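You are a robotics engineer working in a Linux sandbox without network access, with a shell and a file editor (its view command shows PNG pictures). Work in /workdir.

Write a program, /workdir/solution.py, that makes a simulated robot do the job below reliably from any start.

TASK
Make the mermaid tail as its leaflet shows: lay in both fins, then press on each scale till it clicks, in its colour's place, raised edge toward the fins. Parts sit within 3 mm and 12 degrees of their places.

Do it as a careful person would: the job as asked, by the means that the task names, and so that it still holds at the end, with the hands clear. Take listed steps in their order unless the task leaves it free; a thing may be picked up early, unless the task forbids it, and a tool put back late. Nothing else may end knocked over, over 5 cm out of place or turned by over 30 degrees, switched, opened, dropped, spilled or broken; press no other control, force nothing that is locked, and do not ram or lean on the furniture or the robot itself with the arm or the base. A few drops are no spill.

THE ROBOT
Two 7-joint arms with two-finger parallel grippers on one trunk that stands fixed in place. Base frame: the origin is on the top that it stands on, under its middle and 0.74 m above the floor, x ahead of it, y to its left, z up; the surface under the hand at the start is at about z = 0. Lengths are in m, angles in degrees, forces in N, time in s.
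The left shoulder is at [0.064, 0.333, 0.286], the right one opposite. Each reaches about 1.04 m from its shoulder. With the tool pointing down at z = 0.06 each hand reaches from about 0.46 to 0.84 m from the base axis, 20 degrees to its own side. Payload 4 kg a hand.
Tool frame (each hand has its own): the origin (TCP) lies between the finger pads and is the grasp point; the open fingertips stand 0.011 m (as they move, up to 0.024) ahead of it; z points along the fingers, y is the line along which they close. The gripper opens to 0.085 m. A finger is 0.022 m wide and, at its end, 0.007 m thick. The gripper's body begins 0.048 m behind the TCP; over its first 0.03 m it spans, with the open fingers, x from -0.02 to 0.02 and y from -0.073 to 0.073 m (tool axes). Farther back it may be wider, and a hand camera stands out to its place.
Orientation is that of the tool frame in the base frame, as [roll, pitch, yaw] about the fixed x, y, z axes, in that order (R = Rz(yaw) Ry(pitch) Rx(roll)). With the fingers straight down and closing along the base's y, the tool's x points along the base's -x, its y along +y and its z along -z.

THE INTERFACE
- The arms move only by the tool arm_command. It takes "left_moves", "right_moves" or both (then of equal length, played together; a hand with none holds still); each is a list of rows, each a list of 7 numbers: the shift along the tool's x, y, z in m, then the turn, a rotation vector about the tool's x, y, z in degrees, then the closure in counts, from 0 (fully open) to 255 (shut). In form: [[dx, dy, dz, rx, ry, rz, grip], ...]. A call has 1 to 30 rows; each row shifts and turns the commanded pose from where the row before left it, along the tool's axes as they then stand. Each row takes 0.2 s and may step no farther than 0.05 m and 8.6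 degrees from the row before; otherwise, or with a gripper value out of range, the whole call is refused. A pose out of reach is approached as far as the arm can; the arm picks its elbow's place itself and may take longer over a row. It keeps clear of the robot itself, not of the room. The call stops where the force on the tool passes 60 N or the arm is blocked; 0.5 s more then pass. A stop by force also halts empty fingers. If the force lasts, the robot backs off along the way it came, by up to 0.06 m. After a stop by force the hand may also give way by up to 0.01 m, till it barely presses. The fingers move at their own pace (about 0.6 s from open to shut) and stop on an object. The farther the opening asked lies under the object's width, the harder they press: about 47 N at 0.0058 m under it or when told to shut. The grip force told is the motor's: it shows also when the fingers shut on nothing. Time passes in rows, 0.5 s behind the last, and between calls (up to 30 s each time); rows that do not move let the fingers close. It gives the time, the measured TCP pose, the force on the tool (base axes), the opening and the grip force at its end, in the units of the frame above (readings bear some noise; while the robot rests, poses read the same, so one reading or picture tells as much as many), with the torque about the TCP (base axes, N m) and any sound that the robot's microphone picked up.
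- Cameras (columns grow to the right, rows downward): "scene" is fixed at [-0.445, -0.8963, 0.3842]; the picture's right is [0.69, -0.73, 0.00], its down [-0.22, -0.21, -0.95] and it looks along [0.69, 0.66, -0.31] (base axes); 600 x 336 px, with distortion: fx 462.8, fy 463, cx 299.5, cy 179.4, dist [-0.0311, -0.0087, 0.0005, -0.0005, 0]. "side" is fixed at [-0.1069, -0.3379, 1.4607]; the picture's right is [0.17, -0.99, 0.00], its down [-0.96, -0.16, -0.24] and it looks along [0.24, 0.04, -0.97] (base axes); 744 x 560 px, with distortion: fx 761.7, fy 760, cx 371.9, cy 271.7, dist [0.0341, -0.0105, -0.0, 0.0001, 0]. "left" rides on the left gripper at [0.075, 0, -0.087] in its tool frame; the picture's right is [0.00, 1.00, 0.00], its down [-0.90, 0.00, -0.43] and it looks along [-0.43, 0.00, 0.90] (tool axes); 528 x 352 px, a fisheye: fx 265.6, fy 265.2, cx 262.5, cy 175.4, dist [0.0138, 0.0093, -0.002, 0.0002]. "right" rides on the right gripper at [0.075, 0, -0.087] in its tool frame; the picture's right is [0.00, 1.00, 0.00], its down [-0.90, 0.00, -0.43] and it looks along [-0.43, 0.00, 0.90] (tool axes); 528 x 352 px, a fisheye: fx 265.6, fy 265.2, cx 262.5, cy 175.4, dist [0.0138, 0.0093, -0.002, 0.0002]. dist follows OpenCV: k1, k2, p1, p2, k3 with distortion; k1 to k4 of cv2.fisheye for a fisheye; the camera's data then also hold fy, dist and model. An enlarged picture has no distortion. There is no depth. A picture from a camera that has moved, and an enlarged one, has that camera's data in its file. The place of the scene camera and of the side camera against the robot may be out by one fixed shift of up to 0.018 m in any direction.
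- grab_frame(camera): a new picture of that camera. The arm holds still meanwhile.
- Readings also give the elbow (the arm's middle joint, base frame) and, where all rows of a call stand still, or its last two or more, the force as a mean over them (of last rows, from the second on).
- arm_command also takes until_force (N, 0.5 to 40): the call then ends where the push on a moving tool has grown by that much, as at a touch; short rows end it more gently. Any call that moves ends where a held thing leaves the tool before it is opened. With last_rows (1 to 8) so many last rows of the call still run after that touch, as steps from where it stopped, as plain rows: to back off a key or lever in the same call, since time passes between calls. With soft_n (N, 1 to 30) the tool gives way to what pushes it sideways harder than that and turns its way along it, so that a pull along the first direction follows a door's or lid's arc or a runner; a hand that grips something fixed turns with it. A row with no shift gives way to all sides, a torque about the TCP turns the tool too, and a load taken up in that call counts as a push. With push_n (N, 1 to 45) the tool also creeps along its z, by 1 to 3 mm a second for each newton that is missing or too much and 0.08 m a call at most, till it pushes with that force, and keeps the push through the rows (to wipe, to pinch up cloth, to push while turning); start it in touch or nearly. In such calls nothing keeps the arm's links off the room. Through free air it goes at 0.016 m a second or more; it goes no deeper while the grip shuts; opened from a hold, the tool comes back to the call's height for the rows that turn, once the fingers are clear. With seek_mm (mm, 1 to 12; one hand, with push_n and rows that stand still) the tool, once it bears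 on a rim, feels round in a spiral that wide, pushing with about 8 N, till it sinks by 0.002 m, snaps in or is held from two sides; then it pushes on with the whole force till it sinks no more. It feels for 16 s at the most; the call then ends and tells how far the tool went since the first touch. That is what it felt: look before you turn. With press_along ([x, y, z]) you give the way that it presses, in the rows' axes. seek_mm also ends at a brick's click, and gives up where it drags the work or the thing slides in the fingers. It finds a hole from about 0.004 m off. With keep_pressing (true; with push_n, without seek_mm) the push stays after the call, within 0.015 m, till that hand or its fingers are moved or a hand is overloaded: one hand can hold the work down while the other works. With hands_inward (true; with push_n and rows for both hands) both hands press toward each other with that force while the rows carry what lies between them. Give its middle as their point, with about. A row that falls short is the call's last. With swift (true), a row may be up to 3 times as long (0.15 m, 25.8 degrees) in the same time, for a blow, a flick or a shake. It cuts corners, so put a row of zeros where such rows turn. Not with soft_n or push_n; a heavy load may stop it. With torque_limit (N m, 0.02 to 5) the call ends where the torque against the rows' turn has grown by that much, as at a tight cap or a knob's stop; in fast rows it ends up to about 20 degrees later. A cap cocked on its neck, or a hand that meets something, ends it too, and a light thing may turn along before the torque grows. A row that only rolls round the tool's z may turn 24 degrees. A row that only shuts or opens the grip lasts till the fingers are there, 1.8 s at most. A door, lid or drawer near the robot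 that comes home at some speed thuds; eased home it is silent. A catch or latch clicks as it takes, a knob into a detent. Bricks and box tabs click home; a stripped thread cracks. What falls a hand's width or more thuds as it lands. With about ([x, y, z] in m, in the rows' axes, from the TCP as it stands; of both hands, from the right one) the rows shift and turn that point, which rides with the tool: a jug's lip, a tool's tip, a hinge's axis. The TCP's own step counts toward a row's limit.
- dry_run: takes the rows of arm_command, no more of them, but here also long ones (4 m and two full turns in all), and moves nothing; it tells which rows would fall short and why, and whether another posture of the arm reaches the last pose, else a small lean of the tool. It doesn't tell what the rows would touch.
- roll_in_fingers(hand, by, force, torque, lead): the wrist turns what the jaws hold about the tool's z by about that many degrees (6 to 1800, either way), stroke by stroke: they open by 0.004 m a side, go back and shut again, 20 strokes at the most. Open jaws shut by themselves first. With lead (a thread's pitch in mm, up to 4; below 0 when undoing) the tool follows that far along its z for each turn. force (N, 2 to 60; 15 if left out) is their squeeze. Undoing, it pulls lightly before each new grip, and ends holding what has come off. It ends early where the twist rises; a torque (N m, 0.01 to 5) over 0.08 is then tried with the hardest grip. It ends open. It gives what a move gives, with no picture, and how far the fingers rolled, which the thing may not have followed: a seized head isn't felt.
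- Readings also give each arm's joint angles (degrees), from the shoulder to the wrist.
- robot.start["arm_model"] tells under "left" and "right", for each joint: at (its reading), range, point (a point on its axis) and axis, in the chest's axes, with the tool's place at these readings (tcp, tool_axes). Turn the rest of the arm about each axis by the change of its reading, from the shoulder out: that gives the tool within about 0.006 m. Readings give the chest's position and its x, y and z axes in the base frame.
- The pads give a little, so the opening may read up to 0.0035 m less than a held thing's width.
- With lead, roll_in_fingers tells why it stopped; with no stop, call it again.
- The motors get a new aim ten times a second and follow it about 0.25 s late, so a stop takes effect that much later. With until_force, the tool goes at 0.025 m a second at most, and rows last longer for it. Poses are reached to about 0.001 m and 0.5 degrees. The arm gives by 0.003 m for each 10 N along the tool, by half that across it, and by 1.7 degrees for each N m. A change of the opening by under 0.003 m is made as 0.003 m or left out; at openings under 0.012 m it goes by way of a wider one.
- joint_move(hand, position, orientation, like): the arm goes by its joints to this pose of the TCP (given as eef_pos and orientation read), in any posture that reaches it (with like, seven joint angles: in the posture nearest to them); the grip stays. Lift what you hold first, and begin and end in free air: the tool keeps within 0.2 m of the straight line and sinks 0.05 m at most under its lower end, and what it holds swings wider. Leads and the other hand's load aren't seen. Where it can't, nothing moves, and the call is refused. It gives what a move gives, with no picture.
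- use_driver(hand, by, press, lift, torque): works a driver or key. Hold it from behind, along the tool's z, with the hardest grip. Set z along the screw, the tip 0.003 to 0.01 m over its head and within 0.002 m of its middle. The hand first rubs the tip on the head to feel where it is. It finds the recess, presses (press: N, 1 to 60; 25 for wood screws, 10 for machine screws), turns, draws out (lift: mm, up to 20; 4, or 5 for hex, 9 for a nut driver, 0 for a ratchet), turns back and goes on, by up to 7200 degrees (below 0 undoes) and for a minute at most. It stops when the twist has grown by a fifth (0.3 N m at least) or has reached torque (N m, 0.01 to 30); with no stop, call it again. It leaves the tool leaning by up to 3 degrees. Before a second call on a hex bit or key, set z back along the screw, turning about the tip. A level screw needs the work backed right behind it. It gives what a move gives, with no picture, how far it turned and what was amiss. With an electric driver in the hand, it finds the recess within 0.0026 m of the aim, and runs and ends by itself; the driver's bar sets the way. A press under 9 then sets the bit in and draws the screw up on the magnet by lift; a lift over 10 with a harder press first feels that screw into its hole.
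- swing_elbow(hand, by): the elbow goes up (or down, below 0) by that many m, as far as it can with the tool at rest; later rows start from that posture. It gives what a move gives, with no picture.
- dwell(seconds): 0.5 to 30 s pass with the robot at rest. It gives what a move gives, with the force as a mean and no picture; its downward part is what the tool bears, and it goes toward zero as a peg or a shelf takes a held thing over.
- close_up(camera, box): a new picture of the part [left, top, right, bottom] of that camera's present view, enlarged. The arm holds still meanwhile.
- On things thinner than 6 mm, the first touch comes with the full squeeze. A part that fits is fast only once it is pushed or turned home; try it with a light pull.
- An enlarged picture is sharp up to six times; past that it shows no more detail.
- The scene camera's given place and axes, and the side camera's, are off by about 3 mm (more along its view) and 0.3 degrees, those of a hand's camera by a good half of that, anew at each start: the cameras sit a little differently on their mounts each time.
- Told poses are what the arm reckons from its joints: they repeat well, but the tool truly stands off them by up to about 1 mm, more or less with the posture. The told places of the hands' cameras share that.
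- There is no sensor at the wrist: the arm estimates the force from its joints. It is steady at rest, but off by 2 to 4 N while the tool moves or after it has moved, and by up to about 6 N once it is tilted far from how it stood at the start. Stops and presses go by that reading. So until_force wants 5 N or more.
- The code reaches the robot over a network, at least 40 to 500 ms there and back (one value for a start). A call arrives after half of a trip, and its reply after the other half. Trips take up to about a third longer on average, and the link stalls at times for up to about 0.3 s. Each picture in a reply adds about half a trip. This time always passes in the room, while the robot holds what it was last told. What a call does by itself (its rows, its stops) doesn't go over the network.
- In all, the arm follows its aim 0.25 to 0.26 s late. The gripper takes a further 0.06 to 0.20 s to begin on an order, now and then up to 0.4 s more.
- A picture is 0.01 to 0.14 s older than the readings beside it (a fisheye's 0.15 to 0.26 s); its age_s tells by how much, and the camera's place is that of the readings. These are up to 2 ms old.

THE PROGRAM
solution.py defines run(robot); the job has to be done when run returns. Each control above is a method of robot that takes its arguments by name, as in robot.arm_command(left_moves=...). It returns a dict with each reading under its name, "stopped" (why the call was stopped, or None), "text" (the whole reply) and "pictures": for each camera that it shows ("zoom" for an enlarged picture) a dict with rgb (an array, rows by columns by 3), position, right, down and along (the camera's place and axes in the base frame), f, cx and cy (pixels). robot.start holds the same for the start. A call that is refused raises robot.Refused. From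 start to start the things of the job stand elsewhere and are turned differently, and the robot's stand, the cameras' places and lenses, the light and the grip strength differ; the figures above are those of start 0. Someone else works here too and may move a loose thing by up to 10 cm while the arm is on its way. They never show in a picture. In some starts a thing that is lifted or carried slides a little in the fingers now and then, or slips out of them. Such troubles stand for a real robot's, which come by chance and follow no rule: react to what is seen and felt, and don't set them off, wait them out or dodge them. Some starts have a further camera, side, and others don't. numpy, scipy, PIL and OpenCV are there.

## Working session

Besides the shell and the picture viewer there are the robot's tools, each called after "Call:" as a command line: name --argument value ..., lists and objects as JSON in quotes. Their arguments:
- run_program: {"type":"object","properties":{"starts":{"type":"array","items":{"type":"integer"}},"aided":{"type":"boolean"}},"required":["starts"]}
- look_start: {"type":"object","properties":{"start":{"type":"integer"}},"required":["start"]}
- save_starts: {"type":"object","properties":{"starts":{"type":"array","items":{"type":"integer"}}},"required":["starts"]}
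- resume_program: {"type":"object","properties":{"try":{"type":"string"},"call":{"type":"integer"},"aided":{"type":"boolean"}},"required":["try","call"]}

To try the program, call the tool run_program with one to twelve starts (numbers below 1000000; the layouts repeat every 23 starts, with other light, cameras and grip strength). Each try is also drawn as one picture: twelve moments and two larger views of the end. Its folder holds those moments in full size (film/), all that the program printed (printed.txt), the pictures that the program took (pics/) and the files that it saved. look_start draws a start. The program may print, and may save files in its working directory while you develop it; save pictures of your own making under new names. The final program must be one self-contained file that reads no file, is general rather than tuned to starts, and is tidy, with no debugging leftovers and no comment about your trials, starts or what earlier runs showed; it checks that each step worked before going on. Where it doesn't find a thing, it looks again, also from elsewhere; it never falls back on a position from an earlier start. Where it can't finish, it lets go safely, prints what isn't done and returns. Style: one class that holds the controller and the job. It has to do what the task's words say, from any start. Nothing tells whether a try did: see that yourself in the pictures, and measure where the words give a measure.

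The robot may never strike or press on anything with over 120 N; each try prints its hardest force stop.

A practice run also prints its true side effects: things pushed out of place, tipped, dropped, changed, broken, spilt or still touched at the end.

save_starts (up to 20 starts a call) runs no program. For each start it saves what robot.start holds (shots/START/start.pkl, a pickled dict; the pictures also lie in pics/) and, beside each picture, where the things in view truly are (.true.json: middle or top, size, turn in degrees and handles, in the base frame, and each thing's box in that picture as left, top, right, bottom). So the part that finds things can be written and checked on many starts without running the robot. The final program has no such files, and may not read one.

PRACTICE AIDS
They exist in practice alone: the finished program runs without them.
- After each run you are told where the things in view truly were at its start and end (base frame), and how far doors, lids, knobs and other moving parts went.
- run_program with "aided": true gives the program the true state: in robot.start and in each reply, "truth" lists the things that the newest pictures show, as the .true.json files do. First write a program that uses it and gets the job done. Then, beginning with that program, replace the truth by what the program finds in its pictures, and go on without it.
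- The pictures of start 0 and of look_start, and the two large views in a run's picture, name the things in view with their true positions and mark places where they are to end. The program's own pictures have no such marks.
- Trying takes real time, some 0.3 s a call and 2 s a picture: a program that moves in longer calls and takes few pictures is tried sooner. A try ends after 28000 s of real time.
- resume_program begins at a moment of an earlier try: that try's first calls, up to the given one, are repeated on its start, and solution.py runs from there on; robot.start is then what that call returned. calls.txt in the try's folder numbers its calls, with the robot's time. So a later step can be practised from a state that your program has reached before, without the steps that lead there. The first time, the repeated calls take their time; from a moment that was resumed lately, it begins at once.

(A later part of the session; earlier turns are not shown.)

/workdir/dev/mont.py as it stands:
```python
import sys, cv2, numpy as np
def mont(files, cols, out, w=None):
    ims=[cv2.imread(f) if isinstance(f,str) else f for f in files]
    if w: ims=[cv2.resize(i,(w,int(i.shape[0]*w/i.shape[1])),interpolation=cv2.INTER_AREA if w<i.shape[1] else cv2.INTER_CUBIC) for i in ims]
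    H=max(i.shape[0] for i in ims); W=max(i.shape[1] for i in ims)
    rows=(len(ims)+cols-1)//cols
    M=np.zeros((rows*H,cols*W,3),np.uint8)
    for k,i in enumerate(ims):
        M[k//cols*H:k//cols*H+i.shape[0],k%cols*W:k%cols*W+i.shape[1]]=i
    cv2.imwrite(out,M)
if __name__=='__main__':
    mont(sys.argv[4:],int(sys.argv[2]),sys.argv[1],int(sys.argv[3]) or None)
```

```bash
cd /workdir && sed -n 1,390p src/5_job.py
```

```text
# -------------------------------------------------------------------------------------- The job

OPEN = 0.085
ROOM = 0.01  # how much wider than a part the fingers open
LEAST_GAP = 0.0015
RELAY_COST = 400
STRAY = ("pink", "purple", "white", "other")


class MermaidTail:
    """Drives both arms, keeps track of what lies where, and fills the form's places in turn."""

    def __init__(self, robot):
        self.robot, self.state = robot, robot.start
        chest = np.array(self.state["chest position"])
        self.arms = {hand: arm_geometry(self.state["arm_model"][hand], chest) for hand in HANDS}
        self.lens = {hand: self.state["pictures"][hand] for hand in HANDS}
        self.mount = {}
        for hand, lens in self.lens.items():
            axes = Rotation.from_matrix(np.c_[lens["right"], lens["down"], lens["along"]]).as_matrix()
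            self.mount[hand] = inv(self.tool(hand)) @ pose(axes, lens["position"])
        self.aim = {hand: self.tool(hand) for hand in HANDS}
        self.opening = dict.fromkeys(HANDS, OPEN)
        self.grey, self.parked, self.clicked = {}, set(), False
        self.form, self.boards, self.leaflet = None, [], shift(0.5)
        self.stray = np.zeros(CELLS.shape[:2], int)  # 1 + index into STRAY where something unexplained shows
        self.loose, self.laid, self.mishaps, self.held = [], [], [], None
        self.table = None  # the outline of the area in which things were found to lie

    # ------------------------------------------------------------------------------ Moving

    def tool(self, hand):
        axes = Rotation.from_euler("xyz", self.state[hand + "_orientation"], degrees=True).as_matrix()
        return pose(axes, self.state[hand + "_eef_pos"])

    def joints(self, hand):
        return np.array(self.state[hand + "_joint angles"])

    def call(self, control, **arguments):
        """Runs a control and listens for a click. Tells whether it ran to its end."""
        self.state = control(**arguments)
        sounds = [line for line in self.state["text"].splitlines() if line.startswith("heard")]
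        self.clicked |= any("snap" in line or "click" in line for line in sounds)
        return not self.state["stopped"]

    def move(self, hand, *legs, **options):
        """Moves straight through the legs, each a pose and a row length. Tells whether it got to the end."""
        closure = round(np.clip((0.0852 - self.opening[hand]) / 0.000334, 0, 255))
        rows = []
        for goal, step in legs:
            change = inv(self.aim[hand]) @ goal
            spin = Rotation.from_matrix(change[:3, :3]).as_rotvec()
            count = int(max(length(origin(change)) / step, np.degrees(length(spin)) / 6)) + 1
            for axes in Rotation.from_rotvec(np.outer(np.arange(count) / count, spin)).as_matrix():
                rows.append(np.r_[origin(change) @ axes / count, np.degrees(spin / count)].tolist() + [closure])
            self.aim[hand] = goal
        for first in range(0, len(rows), 30):
            if not self.call(self.robot.arm_command, **{hand + "_moves": rows[first:first + 30]}, **options):
                self.aim[hand] = self.tool(hand)
                return False
        return True

    def set_opening(self, hand, width):
        if width != self.opening[hand]:
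            self.opening[hand] = width
            self.move(hand, (self.aim[hand], 1))

    def back_off(self, hand, lift=0.0):
        """Lifts the hand straight up by so much, then draws it back along the fingers."""
        start = self.aim[hand]
        return self.move(hand, (shift(z=lift) @ start, 0.005), (backed_off(start), 0.015))

    def landmarks(self, hand):
        """The tall obstacles for a hand."""
        other = HANDS[hand == "left"]
        return np.r_[POLE, placed_balls(self.leaflet, LEAFLET.solid), arm_balls(self.arms[other], self.joints(other)),
                     arm_balls(self.arms[hand], self.joints(hand))[:12]]

    def route(self, hand, goal, refused):
        """Postures that lead to the goal clear of everything and by none of the refused legs; None if there are none.

        Where the direct way is barred, the arm swings toward the front or draws in, at either end.
        """
        arm, start = self.arms[hand], self.joints(hand)
        drawn_in = postures(arm, shift(arm.shoulder[0] + 0.33, arm.shoulder[1], 0.24) @ DOWN)[0]

        def detours(joints):
            swung = joints[0] - np.clip(joints[0], -25, 25)
            return [[], [np.r_[joints[0], drawn_in[1:6], joints[6]]], [np.r_[swung, joints[1:]]],
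                    [np.r_[swung, drawn_in[1:6], joints[6]]]]

        obstacles = self.landmarks(hand)
        for stops in sorted((first + last + [goal] for first in detours(start) for last in detours(goal)), key=len):
            legs = np.array(list(zip([start] + stops, stops)))
            if any((np.abs(legs - leg).max((1, 2)) < 8).any() for leg in refused):
                continue
            tools = forward(arm, np.concatenate([np.linspace(a, b, int(np.abs(b - a).max() / 4) + 2) for a, b in legs]))[2]
            gaps, heights = clearance(tools, self.opening[hand], obstacles), tools[:, 2, 3]
            if (gaps.min() > min(0.03 if self.held else 0.02, *(0.8 * gaps[[0, -1]]))
                    and heights.min() > min(TRAVEL_HEIGHT, heights[0]) - 0.012):
                return stops
        return None

    def travel(self, hand, goal):
        """Goes by the joints to a posture, by other routes where the robot refuses. Tells whether it got there."""
        self.parked.discard(hand)
        refused = []
        while len(refused) < 4 and (stops := self.route(hand, goal, refused)):
            for joints in stops:
                T = forward(self.arms[hand], joints)[2]
                orientation = Rotation.from_matrix(T[:3, :3]).as_euler("xyz", degrees=True)
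                try:
                    arrived = self.call(self.robot.joint_move, hand=hand, position=origin(T).tolist(),
                                        orientation=orientation.tolist(), like=joints.tolist())
                except self.robot.Refused:
                    refused.append(np.array([self.joints(hand), joints]))
                    break
                self.aim[hand] = T if arrived else self.tool(hand)
                if not arrived or joints is goal:
                    return arrived
        if self.aim[hand][2, 3] < 0.18:  # the next way is more easily found from higher up
            self.move(hand, (shift(z=0.04) @ self.aim[hand], 0.02))
        return False

    def park(self, hand):
        """Takes a hand out of the way, high up and to its own side."""
        arm = self.arms[hand]
        for bearing in (65, 50, 80):
            T = shift(*arm.shoulder[:2]) @ turn("z", bearing * np.sign(arm.shoulder[1])) @ shift(0.38, 0, 0.33) @ DOWN
            if hand in self.parked or self.travel(hand, np.r_[postures(arm, T)[0, :6], self.joints(hand)[6]]):
                self.parked.add(hand)
                return

    def make_way_for(self, hand):
        self.park(HANDS[hand == "left"])

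    # ----------------------------------------------------------------------------- Looking

    def snap(self, hand, point, radius):
        """An enlarged picture of what lies within the radius of a point, with the robot masked out."""
        self.call(self.robot.dwell, seconds=0.5)
        lens, tool = self.lens[hand], self.tool(hand)
        camera = tool @ self.mount[hand]
        ahead = place(inv(camera), point)[0]
        size, half = np.array(lens["rgb"].shape[1::-1]), lens["f"] * min(np.arctan(radius / length(ahead)), 0.62)
        middle = [lens["cx"], lens["cy"]] + unit(ahead[:2]) * lens["f"] * np.radians(angle_between(ahead, UP))
        middle = np.clip(middle, half, size - half)
        picture = self.robot.close_up(camera=hand, box=np.r_[middle - half, middle + half].tolist())["pictures"]["zoom"]
        view = Record(rgb=picture["rgb"], f=picture["f"], centre=np.array([picture["cx"], picture["cy"]]), hand=hand,
                      tool=tool, camera=camera, distance=length(ahead), hidden=np.zeros(picture["rgb"].shape[:2], np.uint8))
        for corners in box_corners(hand_boxes(self.state[hand + "_width"])[:4]):
            for side in (1, -1):
                hide(view, place(tool, corners * [1, side, 1]), 3)
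        ring = place(turn("z", np.arange(0, 360, 30)), np.array([[1.0, 0, 0]]))[:, 0] @ camera[:3, :3].T
        for *centre, reach in np.r_[POLE, *(arm_balls(self.arms[h], self.joints(h))[:30 if h == hand else 48] for h in HANDS)]:
            hide(view, centre + ring * reach * 1.1)
        if hand in self.grey:
            classify(view, self.grey[hand])
        return view

    def look(self, hand, point, distance, radius, slant=25, away_from=(), across=()):
        """Takes the camera to a clear view of a point, and the picture; None if there is no such view.

        It is best `slant` off the vertical, from another side than the places in `away_from`, with the
        picture's rows square to the directions in `across`.
        """
        self.make_way_for(hand)
        arm, obstacles = self.arms[hand], self.landmarks(hand)
        around, off = every(np.arange(0, 360, 30), [0, 12, 25, 38])
        eyes = shift(*point) @ turn("z", around) @ turn("y", off) @ shift(z=distance)
        sight = place(eyes, np.outer(np.linspace(-0.9, 0, 10), distance * UP))
        free = (length(sight[:, :, None] - obstacles[:, :3]) - obstacles[:, 3]).min((1, 2))
        cost = 3 * np.abs(off - slant) + 4000 * np.maximum(0.035 - free, 0)
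        for other in away_from:
            cost += 4 * np.maximum(48 - angle_between(origin(eyes) - point, other - point), 0)
        cameras = eyes[:, None] @ turn("z", np.arange(0, 360, 30)) @ DOWN @ turn("x", -12 if radius < 0.15 else -5)
        cost = cost[:, None] + sum(70 * np.abs(cameras[..., :3, 0] @ direction) for direction in across)
        tools = cameras @ inv(self.mount[hand])
        joints = postures(arm, tools)
        cost = cost[..., None] + strain(arm, joints) + 0.15 * np.nan_to_num(np.abs(joints - self.joints(hand)).max(-1))
        refusals = 0
        for i in zip(*np.unravel_index(np.argsort(cost, None)[:min(np.isfinite(cost).sum(), 600)], cost.shape)):
            if tools[i[:2]][2, 3] > TRAVEL_HEIGHT and clearance(tools[i[:2]], OPEN, obstacles) > 0.03:
                if self.travel(hand, joints[i]):
                    return self.snap(hand, point, radius)
                refusals += 1
                if refusals > 5:
                    break
        return None

    @staticmethod
    def hand_near(point):
        return HANDS[int(point[1] < 0)]

    def survey(self, x):
        """Pictures of the whole table from above, taken along a line this far ahead."""
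        views = []
        for hand in sorted(HANDS, key=lambda name: name in self.parked):
            self.set_opening(hand, OPEN)
            spots = [np.array([x, y * np.sign(self.arms[hand].shoulder[1]), 0]) for y in (0.1, 0.32, 0.54, 0.74)]
            taken = [(self.look(hand, spot, 0.43, 1, slant=0, across=[np.array([0, 1, 0])]), spot) for spot in spots]
            taken = [(view, spot) for view, spot in taken if view]
            if not taken:
                raise RuntimeError(f"the {hand} hand cannot get above the table")
            if hand not in self.grey:
                seen = np.concatenate([read(tones(view.rgb), project(view, CELLS))[apart(CELLS, spot) < 0.25]
                                       for view, spot in taken[:2]])
                self.grey[hand] = np.median(seen[(length(seen[:, :2]) < 0.13) & (seen[:, 2] > 4.3)], 0)
                for view, _ in taken:
                    classify(view, self.grey[hand])
            views += [view for view, _ in taken]
        return views

    def find_fixtures(self, views):
        """Finds the leaflet, the boards and the form. Tells whether the form was there."""
        leaflet = locate_leaflet(views)
        if leaflet is not None:
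            self.leaflet = leaflet
            for view in views:
                hide(view, place(leaflet, LEAFLET.hull), 5)
        wood, self.boards = from_above(views, "wood"), []
        while (board := locate(BOARD, "wood", views, wood, range(0, 90, 4))) is not None:
            self.boards.append(board)
            wood[apart(CELLS, origin(board)) < 0.12] = 0
        return self.find_form(views)

    def find_form(self, views):
        teal = from_above(views, "teal")
        if self.laid:
            teal += sum(from_above(views, colour) for colour in STRAY[:3])
        form = locate(FORM, "teal", views, teal, range(0, 360, 4))
        if form is not None:
            self.form = form
        return form is not None

    def calibrate_cameras(self):
        """Finds each hand camera's true mount from four views of the form."""
        for hand in sorted(HANDS, key=lambda name: name in self.parked):
            for _ in range(3):
                views = []
                for distance in (0.33, 0.26, 0.33, 0.26):
                    view = self.look(hand, origin(self.form), distance, 0.2, away_from=[origin(v.camera) for v in views],
                                     across=[v.camera[:3, 0] for v in views[-1:]])
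                    views += [view] if view else []
                if len(views) > 1 and (result := calibrate(views, self.form, self.mount[hand])):
                    self.form, self.mount[hand] = result
                    break
                self.find_form(views[-2:] or self.survey(0.33))

    def goal(self, spot):
        """The pose of a part that is in its place."""
        return self.form @ spot.foot @ SHAPES[spot.kind].rest

    def laid_parts(self):
        return [Record(kind=spot.kind, pose=self.goal(spot)) for spot in self.laid]

    def chart(self, views, centre, radius):
        """Notes the coloured patches within the radius that no known part explains."""
        for view in views:
            hide(view, place(self.leaflet, LEAFLET.hull), 5)
            for part in self.loose + self.laid_parts():
                for colour in {COLOURS[part.kind], "white"}:
                    paint(view, view.likely[colour], hull_points(SHAPES[part.kind], part.pose), 0, int(0.004 * view.f / view.distance))
        likely = np.array([np.full(self.stray.shape, 0.45)] + [from_above(views, colour) for colour in STRAY])
        cells = np.isfinite(shows(views, "table", CELLS)).any(0) & (apart(CELLS, centre) < radius)
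        self.stray[cells] = (likely.argmax(0) * (CELLS[..., 0] < self.leaflet[0, 3] + 0.13))[cells]

    def take_stock(self, views, centre, radius):
        """Brings the list of loose parts up to date within the radius."""
        for view in views:
            hide(view, place(self.leaflet, LEAFLET.hull), 3)
        near = [part for part in self.loose if apart(origin(part.pose), centre) < radius + 0.02]
        found = find_parts(views, centre, radius, near, self.laid_parts())
        for part in near:
            colour = shows(views, COLOURS[part.kind], place(part.pose, inner_points(SHAPES[part.kind]))[None])
            in_sight = np.isfinite(colour).mean()
            if (in_sight > (0.4 if mean_seen(colour, None) < 0.3 else 0.9) or apart(origin(part.pose), centre) < 0.03
                    or any(apart(origin(part.pose), origin(new.pose)) < 0.018 and new.kind == part.kind for new in found)):
                self.forget(part)
        for part in found:
            self.loose.append(self.settled(part))
            for point in solid_of(part)[::8]:
                self.stray[apart(CELLS, point) < 0.012] = 0
        self.chart(views, centre, radius + 0.03)

    def forget(self, part):
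        self.loose = [other for other in self.loose if other is not part]

    def on_form(self, point):
        return apart(placed_balls(self.form, FORM.solid), point).min() < 0.004

    def settled(self, part):
        """The part, set exactly level and down if it is seen to stand on the table, a board or the form."""
        foot, rest = foot_of(part), SHAPES[part.kind].rest
        on_board = any(apart(placed_balls(board, BOARD.solid), origin(foot)).min() < 0.004 for board in self.boards)
        height = FORM.top if self.on_form(origin(foot)) else BOARD.top if on_board else 0
        if abs(foot[2, 3] - height) < 0.003 and angle_between(foot[:3, 2], UP) < 4.5:
            part.pose = shift(*origin(part.pose)[:2], height) @ turn("z", heading(foot)) @ rest
        return part

    def inspect(self, hand, point, radius=0.07, first=None):
        """Takes stock around a point from two sides."""
        first = first or self.look(hand, point, 0.25, radius + 0.035)
        second = first and self.look(hand, point, 0.25, radius + 0.035, away_from=[origin(first.camera)])
        if second:
            self.take_stock([first, second], point, radius)

    def empty_places(self):
        return [spot for spot in FORM.places if not any(spot is done for done in self.laid)]

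    def missing(self):
        """How many parts are not accounted for."""
        kinds = [spot.kind for spot in self.empty_places()]
        return sum(max(kinds.count(kind) - sum(part.kind == kind for part in self.loose), 0) for kind in SHAPES)

    def explore(self):
        """Inspects the unexplained patches: all plain ones, and faint ones while parts are missing."""
        visited = np.zeros(self.stray.shape, bool)
        for least in (0.75, 0.35):
            for hand in sorted(HANDS, key=lambda name: name in self.parked):
                side = CELLS[..., 1] * self.arms[hand].shoulder[1] >= 0
                while least > 0.5 or self.missing():
                    cover = cv2.GaussianBlur(np.isin(self.stray, (1, 2, 3)).astype(np.float32), (0, 0), 2) * (side & ~visited)
                    peaks = (cover > least) & (cover == ndimage.maximum_filter(cover, 9))
                    if not peaks.any():
                        break
                    point = CELLS[peaks][apart(CELLS[peaks], origin(self.tool(hand))).argmin()] + 0.003 * UP
                    self.set_opening(hand, OPEN)
                    self.inspect(hand, point)
                    visited |= apart(CELLS, point) < 0.03

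    def search_near(self, hand, point):
        """Looks for a part that is no longer where it was."""
        self.set_opening(hand, OPEN)
        point = point * [1, 1, 0]
        view = self.look(hand, point, 0.38, 1, slant=0)
        other = view and self.look(hand, point, 0.38, 1, slant=12, across=[view.camera[:3, 0]])
        if other:
            self.chart([view, other], point, 0.25)
            self.explore()

    def search_everywhere(self, x):
        views = self.survey(x)
        if not self.find_fixtures(views):
            return False
        self.loose = []
        self.chart(views, np.zeros(3), 2)
        return True

    # ---------------------------------------------------------------------------- Planning

    def clutter(self, without=None):
        """Everything low on the table, as balls."""
        parts = [solid_of(part) for part in self.loose + self.laid_parts() if part is not without]
        patches = ndimage.binary_opening(self.stray > 0, np.ones((3, 3)))
        heights = np.where(self.stray[patches] == len(STRAY), 0.035, 0.02)
        return np.concatenate([placed_balls(self.form, FORM.solid), balls(np.c_[CELLS[patches][:, :2], heights], CELL),
                               *(placed_balls(board, BOARD.solid) for board in self.boards), *parts])

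    def obstacles(self, hand, point, without=None):
        """What a hand that comes down at a point may meet; the other arm will have left its foot only."""
        low = self.clutter(without)
        feet = [arm_balls(self.arms[name], self.joints(name))[:12] for name in HANDS]
        tall = np.concatenate([POLE, placed_balls(self.leaflet, LEAFLET.solid), *feet]) + [0, 0, 0, 0.003]
        return np.r_[low[apart(low, point) < 0.06], low[apart(low, point) < 0.15][::7], tall[apart(tall, point) < 0.35]]

    @staticmethod
    def gap(tool, width, obstacles):
        """The least gap to the obstacles while the hand comes down, grips a part of this width and leaves."""
        gap = clearance(tool, width + ROOM, obstacles)
        if gap > 0:
            way = np.array([shift(z=0.015) @ tool, tool @ shift(z=-0.03), backed_off(tool)])
            gap = min(gap, clearance(tool, width, obstacles), *clearance(way, width + ROOM, obstacles))
        return gap

    def tightness(self, tool, width, obstacles):
        gap = self.gap(tool, width, obstacles)
        return 25000 * max(0.005 - gap, 0) if gap > LEAST_GAP else np.inf

    def placing_costs(self, spot, without=None):
        """For each hand, the cost of putting a part into its place with each grasp."""
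        grasps, goal = SHAPES[spot.kind].grasps, self.goal(spot)
        tools, costs = goal @ grasps.tools, {}
        for hand in HANDS:
            obstacles = self.obstacles(hand, origin(goal), without)
            costs[hand] = np.where(grasps.direct, approaches(self.arms[hand], tools)[0], np.inf)
            for i in np.flatnonzero(np.isfinite(costs[hand])):
                costs[hand][i] += self.tightness(tools[i], grasps.width[i], obstacles)
        return costs
```

```bash
cd /workdir && sed -n 391,760p src/5_job.py
```

```text
    def resting_places(self, shape, onward):
        """Free level poses on the table for a part, and the cost of taking it on from each with the `onward` costs."""
        clutter = np.r_[self.clutter()[::3], self.landmarks("left"), self.landmarks("right")]
        clutter = clutter[clutter[:, 2] < 0.12].astype(np.float32)
        points = np.array([point for point in CELLS[::5, ::5].reshape(-1, 3)
                           if cv2.pointPolygonTest(self.table, tuple(point[:2]), True) > -0.01])
        free = np.array([(apart(clutter, point) - clutter[:, 3]).min() for point in points]) - length(shape.outline).max()
        chosen = []
        for i in np.argsort(-free):
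            if free[i] > 0.006 and len(chosen) < 50 and (apart(points[chosen], points[i]) > 0.045).all():
                chosen.append(i)
        i, yaw = every(np.array(chosen, int), np.arange(0, 360, 30))
        poses = shift(points[i, 0], points[i, 1]) @ turn("z", yaw) @ shape.rest
        cost = np.full(len(poses), np.inf)
        for hand in HANDS:
            total = onward[hand] + shape.grasps.cost
            for k in np.argsort(total)[:min(np.isfinite(total).sum(), 6)]:
                cost = np.minimum(cost, total[k] + approaches(self.arms[hand], poses @ shape.grasps.tools[k])[0])
        posts = np.array([POLE[0, :3], *(arm.shoulder for arm in self.arms.values())])
        cramped = np.maximum(0.2 - apart(points[i, None], posts).min(1), 0)
        return Record(poses=poses, cost=cost + 5000 * np.maximum(0.035 - free[i], 0) + 2000 * cramped)

    def choose_rest(self, hand, grasp, width, rests, part):
        """The best of the resting places to which a hand can take a part, held by this grasp; None if none."""
        tools = rests.poses @ grasp
        cost = rests.cost + approaches(self.arms[hand], tools)[0] + 100 * apart(origin(tools), origin(part.pose))
        for i in np.argsort(cost)[:min(np.isfinite(cost).sum(), 12)]:
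            if self.gap(tools[i], width, self.obstacles(hand, origin(tools[i]), part)) > LEAST_GAP:
                return rests.poses[i]
        return None

    def plan(self, parts, placing, direct):
        """The easiest way to take one of the parts, to its place if `direct` allows, else to a resting place."""
        options, obstacles, rests, best = [], {}, None, None
        for n, part in enumerate(parts):
            grasps = SHAPES[part.kind].grasps
            tools = part.pose @ grasps.tools
            bother = 150 * (1 - part.score) + sum(40 + 80 * np.abs(tools[:, :3, 1] @ tool[:3, 1]) ** 4
                                                  for tool in self.mishaps if apart(origin(tool), origin(part.pose)) < 0.04)
            for hand in HANDS:
                cost, joints = approaches(self.arms[hand], tools)
                onward = np.minimum(placing[hand], RELAY_COST) if direct else RELAY_COST
                cost = cost + grasps.cost + bother + onward + 25 * (hand in self.parked)
                options += [(cost[i], n, hand, i, joints[i]) for i in np.flatnonzero(np.isfinite(cost))]
        for cost, n, hand, i, joints in sorted(options, key=lambda option: option[0]):
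            if best and cost >= best.cost:
                break
            part, shape = parts[n], SHAPES[parts[n].kind]
            grasp, width = shape.grasps.tools[i], shape.grasps.width[i]
            if (n, hand) not in obstacles:
                obstacles[n, hand] = self.obstacles(hand, origin(part.pose), part)
            cost += self.tightness(part.pose @ grasp, width, obstacles[n, hand])
            if cost < (best.cost if best else np.inf):
                straight = direct and placing[hand][i] < RELAY_COST
                if not straight:
                    rests = rests or self.resting_places(shape, placing)
                if straight or self.choose_rest(hand, grasp, width, rests, part) is not None:
                    best = Record(cost=cost, part=part, hand=hand, grasp=grasp, width=width, joints=joints,
                                  direct=straight, placing=placing)
        return best

    def uncovered(self, parts):
        return [part for part in parts if not any(covers(other, part) for other in self.loose)]

    def around(self, point):
        """The loose parts near enough to a point to hinder the fingers there, nearest first."""
        gaps = [apart(solid_of(part), point).min() for part in self.loose]
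        return [self.loose[i] for i in np.argsort(gaps) if gaps[i] < 0.05]

    def next_move(self, spot):
        """What to take next for a place: a part for it, or else one that is in the way."""
        goal = self.goal(spot)
        wanted = [part for part in self.loose if part.kind == spot.kind]
        hindering = [part for part in self.loose if covers(Record(kind=spot.kind, pose=shift(z=0.05) @ goal), part)]
        if len(hindering) == 1 and hindering[0].kind == spot.kind:
            if plan := self.plan(hindering, self.placing_costs(spot, hindering[0]), True):
                return plan
        if not hindering:
            placing = self.placing_costs(spot)
            if plan := self.plan(self.uncovered(wanted), placing, True):
                return plan
            if not np.isfinite(list(placing.values())).any():
                hindering = self.around(origin(goal))
        covering = [other for other in self.loose if any(covers(other, part) for part in hindering or wanted)]
        nearby = [other for part in hindering or wanted for other in self.around(origin(part.pose)) if other is not part]
        for other in self.uncovered(hindering + covering + nearby) + hindering + covering:
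            any_grasp = np.where(SHAPES[other.kind].grasps.direct, 0, np.inf)
            if plan := self.plan([other], dict.fromkeys(HANDS, any_grasp), False):
                return plan
        return None

    # ---------------------------------------------------------------------------- Handling

    def holding(self):
        """Whether the fingers still hold the part."""
        if self.held and self.state[self.held.hand + "_width"] < self.held.width - 0.007:
            self.held = None
        return self.held is not None

    def pick(self, plan):
        """Looks at the part once more from above and takes it. Tells whether it is in the fingers."""
        hand, part = plan.hand, plan.part
        centre = origin(part.pose)
        self.make_way_for(hand)
        self.set_opening(hand, plan.width + ROOM)
        above = backed_off(part.pose @ plan.grasp)
        first = self.look(hand, centre, 0.25, 0.1, away_from=[origin(above @ self.mount[hand])])
        if not first or not self.travel(hand, plan.joints):
            self.mishaps.append(above)
            return False
        self.take_stock([self.snap(hand, centre, 0.085), first], centre, 0.06)
        part = next((other for other in self.loose if same_place(other, part)), None)
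        if part is None:
            self.mishaps.append(plan.part.pose @ plan.grasp)
            if self.missing():
                self.search_near(hand, centre)
            return False
        tool = part.pose @ plan.grasp
        if (angle_between(tool[:3, 0], above[:3, 0]) > 10 or angle_between(tool[:3, 2], above[:3, 2]) > 10
                or self.gap(tool, plan.width, self.obstacles(hand, centre, part)) < LEAST_GAP - 0.001):
            return False
        self.move(hand, (tool @ shift(z=-0.025), 0.02))
        self.move(hand, (tool, 0.002), until_force=8)
        if length(origin(self.tool(hand)) - origin(tool)) < 0.003:
            self.set_opening(hand, plan.width - 0.012)
            if abs(self.state[hand + "_width"] - plan.width) < 0.003:
                plan.grasp = plan.first_grasp = plan.grasp @ shift(z=(inv(tool) @ self.tool(hand))[2, 3])
                self.held, plan.part = plan, part
                self.forget(part)
                self.back_off(hand, 0.012)
                return True
            self.set_opening(hand, plan.width + ROOM)
        self.mishaps.append(tool)
        self.back_off(hand)
        self.inspect(hand, centre)
        return False

    def measure_hold(self):
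        """Corrects the grasp to how the part really sits in the fingers, if that can be made out."""
        held, kind = self.held, self.held.part.kind
        expected = self.tool(held.hand) @ inv(held.grasp)
        view = self.snap(held.hand, origin(expected), length(SHAPES[kind].outline).max() + 0.012)
        if kind == "white":  # in the hand's shadow, white looks like the table
            view.likely["white"] += 0.7 * view.likely["table"]
        # A part turns about the closing line; the pads square up a fin's sides and a scale's straight end.
        closing = np.abs(held.grasp[:3, 1])
        turns = [1e-6, 0.1, 0.03] if kind == "fin" else [0.1, 1e-6, 1e-6] if closing[0] > 0.99 else [0.05, 0.1, 0.05]
        reaches, spread = [0.004, 0.003, 0.002, 0.001, 0.001], [0.003] * 3 + turns
        poses, scores = judge(kind, expected[None], [view], reaches, spread)
        if scores[0] < 0.75:
            x, z, lean = every([-0.006, 0, 0.006], [0, 0.004], [0, -20, 20, -40, 40])
            slid = shift(x, 0, z + fingertip(held.width)) @ turn("y", lean) @ shift(z=-fingertip(held.width))
            poses, scores = judge(kind, view.tool @ slid @ inv(held.grasp), [view], [0.006] + reaches, spread)
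        if scores[0] > 0.65:
            # One picture tells the distance poorly, so only a clear drop is believed.
            rise, ray = (inv(expected) @ poses[0])[2, 3], origin(view.camera) - origin(poses[0])
            doubt = rise if rise > -0.004 else -0.001
            held.grasp = inv(shift(*(-ray * doubt / (ray @ expected[:3, 2]))) @ poses[0]) @ view.tool

    def follow_form(self, view):
        """Refits the form in a view; where it has been moved far, looks for it. Tells whether the view showed it."""
        view = Record(**{**vars(view), "hidden": view.hidden.copy()})
        held = [Record(kind=self.held.part.kind, pose=view.tool @ inv(self.held.grasp))] if self.held else []
        for part in self.laid_parts() + self.loose + held:
            hide(view, hull_points(SHAPES[part.kind], part.pose), 3)
        result = fit(FORM, self.form[None], [view], "teal", [0.008, 0.004, 0.002, 0.0015], [0.005, 0.005, 1e-5, 1e-5, 1e-5, 0.03])
        if result.support[0] > 0.6:
            self.form = result.poses[0]
            return True
        if overview := self.look(view.hand, origin(self.form), 0.42, 1, slant=0):
            self.find_form([overview])
        return False

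    def hover(self, goal):
        """Carries the part above a pose. Tells whether it is there and still held."""
        held = self.held
        cost, joints = approaches(self.arms[held.hand], (goal @ held.grasp)[None])
        arrived = np.isfinite(cost[0]) and self.travel(held.hand, joints[0])
        self.call(self.robot.dwell, seconds=0.5)
        return self.holding() and arrived

    def lower(self, goal):
        """Brings the part straight down to a pose. Gives how far above it the part stopped."""
        hand = self.held.hand
        tool = goal @ self.held.grasp
        if self.aim[hand][2, 3] > tool[2, 3] + 0.02:
            self.move(hand, (shift(z=0.018) @ tool, 0.015), (shift(z=0.009) @ tool, 0.004), until_force=8)
        else:
            self.move(hand, (shift(z=0.004) @ self.aim[hand], 0.004), (shift(z=0.009) @ tool, 0.004))
        if self.holding():
            self.move(hand, (shift(z=-0.001) @ tool, 0.001), until_force=7)
        return self.tool(hand)[2, 3] - tool[2, 3]

    def seat(self, goal):
        """Lowers the part at the goal, then at spots around it, until it sinks in. Tells whether it did."""
        held, shape = self.held, SHAPES[self.held.part.kind]
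        around = place(turn("z", [90, 270, 0, 180, 45, 225, 135, 315]), np.array([[0.0017, 0, 0]]))[:, 0]
        for offset in [np.zeros(3), *(around @ self.form[:3, :3].T)]:
            for _ in range(2):
                height = self.lower(shift(*offset[:2]) @ goal)
                if not self.holding() or height > shape.perched + 0.003:
                    return False
                if height < shape.seated + 0.0012:
                    return True
                if height > shape.perched - 0.0008:
                    break
                offset = origin(self.tool(held.hand)) - origin(goal @ held.grasp)  # the way in has guided it there
        return False

    def let_go(self, goal):
        """Opens the fingers, draws back and looks how the part lies."""
        held, self.held = self.held, None
        self.set_opening(held.hand, held.width + ROOM)
        self.back_off(held.hand)
        self.loose.append(Record(kind=held.part.kind, pose=goal, score=0))
        on_form = self.on_form(origin(goal))
        view = self.snap(held.hand, origin(goal), 1 if on_form else 0.07)
        if on_form:
            self.follow_form(view)
        self.inspect(held.hand, origin(goal), 0.04, view)

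    def put_in(self, spot):
        """Sets the held part into its place. Tells whether it was left there."""
        held = self.held
        self.clicked = False
        for _ in range(3):
            if not self.hover(self.goal(spot)):
                return False
            if not self.follow_form(self.snap(held.hand, origin(self.goal(spot)), 1)):
                continue
            self.measure_hold()
            goal = self.goal(spot)
            tool = goal @ held.grasp
            if (angle_between(tool[:3, 2], self.tool(held.hand)[:3, 2]) > 15
                    or self.gap(tool, held.width, self.obstacles(held.hand, origin(goal))) < -0.001):
                return False
            if self.seat(goal):
                self.let_go(goal)
                return True
            self.back_off(held.hand, 0.01)
            if not self.holding():
                break
        return False

    def set_aside(self):
        """Stands the held part on a free spot of the table, or else back where it was. Tells whether it was left there."""
        held = self.held
        rests = self.resting_places(SHAPES[held.part.kind], held.placing)
        for attempt in range(5):
            goal = self.choose_rest(held.hand, held.grasp, held.width, rests, held.part)
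            if goal is None or attempt == 4:
                goal, held.grasp = held.part.pose, held.first_grasp
            if self.hover(goal):
                self.measure_hold()
                self.lower(goal)
                if self.holding():
                    self.let_go(goal)
                    return True
                self.back_off(held.hand)
            if not self.holding():
                return False
            rests.cost[apart(origin(rests.poses), origin(goal)) < 0.01] = np.inf
        raise RuntimeError("there is no place to put a part down")

    def press(self, spot):
        """Presses a scale that sits on its peg with the shut fingertips. Tells whether it clicked."""
        closing, lean = every([0, 90, 180, 270], [0, -12, 12, -25, 25])
        top = self.form @ spot.foot @ pose(SCALE.rest[:3, :3], 0.017 * UP)
        tools = top @ turn("z", closing - 90) @ DOWN @ turn("y", lean) @ shift(0.011 * np.sign(lean), 0, -fingertip(0))
        options = []
        for hand in HANDS:
            cost, joints = approaches(self.arms[hand], tools)
            cost = cost + 8 * np.abs(lean) + 10 * (closing % 180 > 0) + 25 * (hand in self.parked)
            obstacles = self.obstacles(hand, origin(top), self.part_in(spot))
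            options += [(cost[i] + 0.05 * np.abs(joints[i] - self.joints(hand)).max(), hand, tools[i], joints[i])
                        for i in np.flatnonzero(np.isfinite(cost)) if clearance(tools[i], 0, obstacles) > 0.001]
        for _, hand, tool, joints in sorted(options, key=lambda option: option[0])[:4]:
            self.make_way_for(hand)
            if self.travel(hand, joints):
                self.set_opening(hand, 0)
                self.move(hand, (shift(z=0.008) @ tool, 0.02))
                idle = self.state[hand + "_ft_force"][2]
                for _ in range(12):
                    force = self.state[hand + "_ft_force"][2] - idle
                    if self.clicked or force > 51 or not self.move(hand, (shift(z=-np.clip((53 - force) / 4000, 0.001, 0.006)) @ self.aim[hand], 0.002)):
                        break
                self.move(hand, (shift(z=0.012) @ tool, 0.006), (backed_off(tool), 0.02))
                return self.clicked
        return False

    # ---------------------------------------------------------------------------- The work

    def part_in(self, spot):
        """The loose part that lies properly in a place, if any."""
        for part in self.loose:
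            off = inv(self.form @ spot.foot) @ foot_of(part)
            if (part.kind == spot.kind and length(off[:2, 3]) < 0.0025 and abs(heading(off)) < 8
                    and off[2, 3] < (0.003 if spot.kind == "fin" else 0.0045)
                    and angle_between(off[:3, 2], UP) < (4 if spot.kind == "fin" else 9)):
                return part
        return None

    def fill(self, spot):
        """Works on one place until its part is in."""
        searches = iter((0.28, 0.4, 0.33))
        for _ in range(25):
            if part := self.part_in(spot):
                if spot.kind == "fin" or self.clicked or self.press(spot):
                    self.forget(part)
                    self.laid.append(spot)
                    self.clicked = False
                    return
                self.inspect(self.hand_near(origin(part.pose)), origin(part.pose))
            elif plan := self.next_move(spot):
                if self.pick(plan) and not (plan.direct and self.holding() and self.put_in(spot)):
                    if not (self.holding() and self.set_aside()):
                        self.search_near(plan.hand, origin(self.tool(plan.hand)))
            elif x := next(searches, None):
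                self.search_everywhere(x)
                self.explore()
            else:
                break
        raise RuntimeError(f"the {spot.name} could not be put in")

    def check_fins(self):
        """The fins only lie in their rings: looks at each again, and lays it anew if it has left its place."""
        for spot in FORM.places[:2]:
            goal = self.goal(spot)
            self.laid = [done for done in self.laid if done is not spot]
            self.loose.append(Record(kind=spot.kind, pose=goal, score=0))
            self.inspect(self.hand_near(origin(goal)), origin(goal), 0.04)
            self.fill(spot)

    def work(self):
        if not any(self.search_everywhere(x) for x in (0.33, 0.27, 0.4)):
            raise RuntimeError("the form is not in sight")
        self.calibrate_cameras()
        self.explore()
        things = [placed_balls(self.form, FORM.solid), *(placed_balls(board, BOARD.solid) for board in self.boards), *map(solid_of, self.loose)]
        self.table = cv2.convexHull(np.concatenate(things)[:, :2].astype(np.float32))
        for spots in (FORM.places[:2], FORM.places[2:]):
            for spot in spots:
                self.fill(spot)
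            self.check_fins()

    def run(self):
        try:
            self.work()
        except (RuntimeError, self.robot.Refused) as reason:
            print(f"Stopped: {reason}. Not done:", ", ".join(spot.name for spot in self.empty_places()))
        if self.holding():
            hand = self.held.hand
            self.move(hand, (shift(z=-self.aim[hand][2, 3]) @ self.aim[hand], 0.005), until_force=7)
            self.set_opening(hand, self.held.width + ROOM)
            self.back_off(hand)
        for hand in HANDS:
            self.park(hand)


def run(robot):
    MermaidTail(robot).run()
```

```bash
cd /workdir/dev && cat ed.py lib.py a9.py debug.py probe2.py
```

```text
def sub(f,a,b):
    f='/workdir/src/'+{1:'1_poses',2:'2_robot',3:'3_parts',4:'4_vision',5:'5_job'}[f]+'.py' if isinstance(f,int) else f
    s=open(f).read(); assert s.count(a)==1,(f,s.count(a),a); open(f,'w').write(s.replace(a,b))
def between(f,a,b,new):
    f='/workdir/src/'+{1:'1_poses',2:'2_robot',3:'3_parts',4:'4_vision',5:'5_job'}[f]+'.py' if isinstance(f,int) else f
    s=open(f).read(); assert s.count(a)==1,(f,s.count(a),a); i=s.index(a); j=s.index(b,i+1); open(f,'w').write(s[:i]+new+s[j:])
import sys,pickle,glob,warnings
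sys.path.insert(0,'/workdir/dev')
exec(''.join(open(f).read() for f in sorted(glob.glob('/workdir/src/[1-5]*.py'))))
from mont import mont
np.set_printoptions(precision=2,suppress=True,linewidth=190)
def fp(T): return f"[{T[0,3]*1e3:.1f} {T[1,3]*1e3:.1f} {T[2,3]*1e3:.1f} y{heading(T):.1f} t{angle_between(T[:3,2],UP):.1f}]"
def fpart(p): return f"{p.kind}{fp(foot_of(p))}{p.score:.2f}"
def fd(T): return f"{origin(T)*1e3} {Rotation.from_matrix(T[:3,:3]).as_rotvec(degrees=True)}"
def load(run): return pickle.load(open(glob.glob(f'/workdir/runs/{run}')[0]+'/rec.pkl','rb'))
def view(d,i,cls=True):
    v=Record(**d['views'][i]); v.rgb=cv2.imdecode(v.rgb,-1); v.hidden=cv2.imdecode(v.hidden,-1); v.id=i
    if cls: classify(v,d['end']['grey'][v.hand])
    return v
def job(w):
    j=MermaidTail.__new__(MermaidTail); vars(j).update(pickle.loads(pickle.dumps(w))); return j
COL=dict(table=(90,90,90),white=(255,255,255),pink=(150,120,255),purple=(200,0,150),teal=(200,220,100),wood=(60,160,220),other=(0,0,255))
def labels(view):
    im=sum(view.likely[m][...,None]*np.array(COL[m]) for m in MATERIALS); im[view.hidden>0]*=0.3
    return im.astype(np.uint8)
def draw(view,items=(),im=None):
    im=view.rgb[:,:,::-1].copy() if im is None else im
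    for it in items:
        shape,T,txt=it if isinstance(it,tuple) else (SHAPES[it.kind],it.pose,f"{getattr(it,'score',0):.2f}")
        if (place(inv(view.camera),origin(T))[0,2])<0.02: continue
        uv=project(view,place(T,level(shape.outline,shape.top)))
        cv2.polylines(im,[(np.clip(uv,-3e3,3e3)*16).astype(np.int32)],True,(0,255,0),1,cv2.LINE_AA,4)
        if txt: cv2.putText(im,txt,tuple(int(x) for x in np.clip(project(view,origin(T)[None])[0],-999,999)-[25,0]),0,0.6,(0,0,0),2)
    cv2.putText(im,str(view.id),(5,25),0,0.8,(0,255,255),2)
    return im
def show(ims,cols=4,w=400): mont(ims,cols,'/workdir/dev/m.png',w)
exec(open('/workdir/dev/lib.py').read())
# replay stocks: compare with the logged result
import re
def replay(r,ks=None,quiet=False):
    d=load(r); L=[l for l in open(f'/workdir/runs/{r}/log.txt') if ' stock ' in l]; out=[]
    for k in (ks or range(len(d['stock']))):
        s=d['stock'][k]; j=job(s['world']); vs=[view(d,i) for i in s['ids']]; old=list(j.loose); t=time.time()
        j.take_stock(vs,s['centre'],s['radius']); new=[p for p in j.loose if not any(p is o for o in old)]
        hc=[hole_contrast(sorted([p.pose,p.pose@turn('x',180)],key=lambda T:T[2,2])[0],vs) for p in new if p.kind!='fin']
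        n=len(re.findall(r'\]0\.\d\d|\]1\.00',L[k]))
        if not quiet or n!=len(new) or max(hc,default=0)>0.1 or any(p.pose[2,2]<0.5 for p in new): print(r,k,f'{time.time()-t:.1f}s',n,*map(fpart,new),np.array(hc))
        out+=hc
    return out
if __name__=='__main__':
    if sys.argv[1]=='q':
        for r in sys.argv[2:]: h=replay(r,None,True); print(r,len(h),np.percentile(h,[50,90,100]))
    else: replay(sys.argv[1],[int(a) for a in sys.argv[2:]])


# ---- debugging wrapper (development only)
import pickle, functools, traceback, os
np.set_printoptions(precision=1, suppress=True, linewidth=200)
LOG = open('log.txt', 'w'); REC = []; T0 = time.time(); DEPTH = [0]
def log(*a): print(f'{time.time()-T0:5.0f}', ' ' * DEPTH[0], *a, file=LOG, flush=True)
def fp(T): return f"[{T[0,3]*1e3:.1f} {T[1,3]*1e3:.1f} {T[2,3]*1e3:.1f} y{heading(T):.1f} t{angle_between(T[:3,2],UP):.1f}]"
def fpart(p): return f"{p.kind}{fp(foot_of(p))}{p.score:.2f}"
def fd(T): return f"{origin(T)*1e3} {Rotation.from_matrix(T[:3,:3]).as_rotvec(degrees=True)}"
def world(j): return {k: pickle.loads(pickle.dumps(v)) for k, v in vars(j).items() if k not in ('robot', 'lens', 'state', 'ncall') and not callable(v)} | {'state': {k: v for k, v in j.state.items() if k not in ('pictures', 'text')}}
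class Debug(MermaidTail):
    ncall = 0
    def call(self, control, **k):
        try: ok = super().call(control, **k)
        except self.robot.Refused as e:
            log('REFUSED', e, k); raise
        self.ncall += 1
        extra = [l for l in self.state['text'].split('\n') if l and not l.startswith(('t:', 'left_', 'right_', 'chest', 'left joints', 'right joints'))]
        extra = [l.split('; the comm')[0] for l in extra if 'as much as was asked' not in l]
        if extra: log('#', self.ncall, self.state['t'], str(extra)[:200])
        return ok
    def snap(self, hand, point, radius):
        v = super().snap(hand, point, radius); self.ncall += 1
        v.id = len(REC); REC.append(dict(call=self.ncall, rgb=cv2.imencode('.png', v.rgb)[1], hidden=cv2.imencode('.png', v.hidden)[1], point=point, radius=radius, held=self.held and pickle.loads(pickle.dumps(self.held)), **{k: getattr(v, k) for k in ('f', 'centre', 'hand', 'tool', 'camera', 'distance')}))
        return v
    def travel(self, hand, goal):
        ok = super().travel(hand, goal)
        if not ok: log('TRAVEL FAILED', hand, self.joints(hand), goal)
        elif np.abs(self.joints(hand) - goal).max() > 15: log('odd posture', self.joints(hand), goal)
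        return ok
    def find_fixtures(self, views):
        ok = super().find_fixtures(views); log('fixtures', [v.id for v in views], ok and fp(self.form), 'leaflet', fp(self.leaflet), [fp(b) for b in self.boards]); return ok
    def calibrate_cameras(self):
        m = dict(self.mount); super().calibrate_cameras(); log('calibrated', fp(self.form), [fd(inv(m[h]) @ self.mount[h]) for h in HANDS], 'views to', len(REC))
    def take_stock(self, views, centre, radius):
        old = list(self.loose); t = time.time(); STOCK.append(dict(ids=[v.id for v in views], centre=centre, radius=radius, world=world(self)))
        super().take_stock(views, centre, radius)
        log('stock', len(STOCK) - 1, [v.id for v in views], centre * 1e3, f'{time.time()-t:.1f}s', *[fpart(p) for p in self.loose if not any(p is o for o in old)], 'missing', self.missing())
    def next_move(self, spot):
        t = time.time(); WORLDS.append((self.ncall, spot.name, world(self))); p = super().next_move(spot)
        log('== plan', len(WORLDS) - 1, 'call', self.ncall, spot.name, p and f"{p.hand} {fpart(p.part)} cost {p.cost:.0f} direct {p.direct} closing {heading(p.grasp @ turn('z', 90)):.0f} lean {angle_between(p.grasp[:3,2], -UP):.0f} slant {angle_between((p.part.pose@p.grasp)[:3,2], -UP):.0f}", f'{time.time()-t:.1f}s'); return p
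    def pick(self, plan):
        ok = super().pick(plan); log('pick', ok or 'FAILED', self.state[plan.hand + '_width']); return ok
    def measure_hold(self):
        g = self.held.grasp; super().measure_hold(); log('hold', len(REC) - 1, self.held.grasp is not g or 'FAILED', fd(g @ inv(self.held.grasp)))
    def follow_form(self, view):
        ok = super().follow_form(view); log('form', view.id, ok or 'FAILED', fp(self.form)); return ok
    def lower(self, goal):
        h = self.held; d = super().lower(goal); log('lower', f'{d*1e3:.1f}', 'err', (origin(self.tool(h.hand)) - origin(goal @ h.grasp))[:2] * 1e3, 'F', np.array(self.state[h.hand + '_ft_force'])); return d
    def let_go(self, goal):
        kind = self.held.part.kind; super().let_go(goal)
        for p in self.loose:
            if apart(origin(p.pose), origin(goal)) < 0.02 and p.kind == kind: log('lies', fd(SHAPES[p.kind].rest @ inv(goal) @ foot_of(p)))
    def press(self, spot):
        self.peak = 0; ok = super().press(spot); log('press', ok or 'FAILED', f'{self.peak:.0f} N'); return ok
    def move(self, hand, *legs, **k):
        ok = super().move(hand, *legs, **k); self.peak = max(getattr(self, 'peak', 0), self.state[hand + '_ft_force'][2]); return ok
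    def search_near(self, hand, point):
        log('SEARCH NEAR', point * 1e3); super().search_near(hand, point)
    def fill(self, spot):
        if len(self.laid) >= LIMIT: raise RuntimeError('limit')
        super().fill(spot)
_print = print
def print(*a, **k): _print(*a, **k) if k else _print(' '.join(map(str, a))[:700 if a[0] == 'CRASH' else 110])
STOCK = []; WORLDS = []; LIMIT = 99
def run(robot):
    j = Debug(robot)
    try: j.run()
    except Exception: log(traceback.format_exc()); print('CRASH', traceback.format_exc()[-600:])
    pickle.dump(dict(views=REC, stock=STOCK, worlds=WORLDS, end=world(j)), open('rec.pkl', 'wb'))
    print('laid', len(j.laid), f'{time.time()-T0:.0f}s real')

import random
class Probe(Debug):
    def check_fins(self): pass
    def fill(self, spot):
        if spot is not FORM.places[0]: return
        rnd = random.Random(os.urandom(8)); used = []
        for trial in range(26):
            parts = [p for p in self.uncovered(self.loose) if p.kind != 'fin' and foot_of(p)[2, 2] > 0.999 and apart(origin(p.pose), np.zeros(3)) > 0.3]
            parts.sort(key=lambda p: sum(apart(origin(p.pose), u) < 0.02 for u in used) + rnd.random())
            any_grasp = np.where(SCALE.grasps.direct, 0, np.inf)
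            for p in parts:
                plan = self.plan([p], dict.fromkeys(HANDS, any_grasp), True)
                if plan and plan.direct and plan.cost < 150: break
            else: return
            hand, part = plan.hand, plan.part; centre = origin(part.pose); used.append(centre)
            self.make_way_for(hand); self.set_opening(hand, plan.width + ROOM)
            above = backed_off(part.pose @ plan.grasp)
            first = self.look(hand, centre, 0.25, 0.1, away_from=[origin(above @ self.mount[hand])])
            if not first or not self.travel(hand, plan.joints): continue
            self.take_stock([self.snap(hand, centre, 0.085), first], centre, 0.06)
            part = next((other for other in self.loose if same_place(other, part)), None)
            if part is None or foot_of(part)[2, 2] < 0.999: continue
            deeper, squeeze = rnd.choice([(0, 0.012), (0, 0.012), (0.0015, 0.012), (0, 0.003), (-0.0015, 0.012)])
            tool = part.pose @ plan.grasp @ shift(z=deeper)
            self.move(hand, (tool @ shift(z=-0.025), 0.02))
            ok = self.move(hand, (tool, 0.002), until_force=8)
            dev = inv(tool) @ self.tool(hand); F0 = np.array(self.state[hand + '_ft_force'])
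            a = self.snap(hand, centre, 0.04).id
            self.set_opening(hand, plan.width - squeeze)
            w, ff, F1 = self.state[hand + '_width'], self.state[hand + '_finger_force'], np.array(self.state[hand + '_ft_force'])
            self.snap(hand, centre, 0.04)
            log('TRIAL', a, hand, f"c{heading(plan.grasp @ turn('z', 90)):.0f} lean {angle_between(plan.grasp[:3,2], -UP):.0f} bite {(origin(plan.grasp@shift(z=fingertip(0.05)))[2]*-1e3):.1f}", 'deeper', deeper * 1e3, 'sq', squeeze * 1e3, ok, 'dev', origin(dev) * 1e3, 'w %.1f ff %.0f' % (w * 1e3, ff), F0, F1)
            self.set_opening(hand, plan.width + ROOM); self.back_off(hand)
Debug = Probe
```

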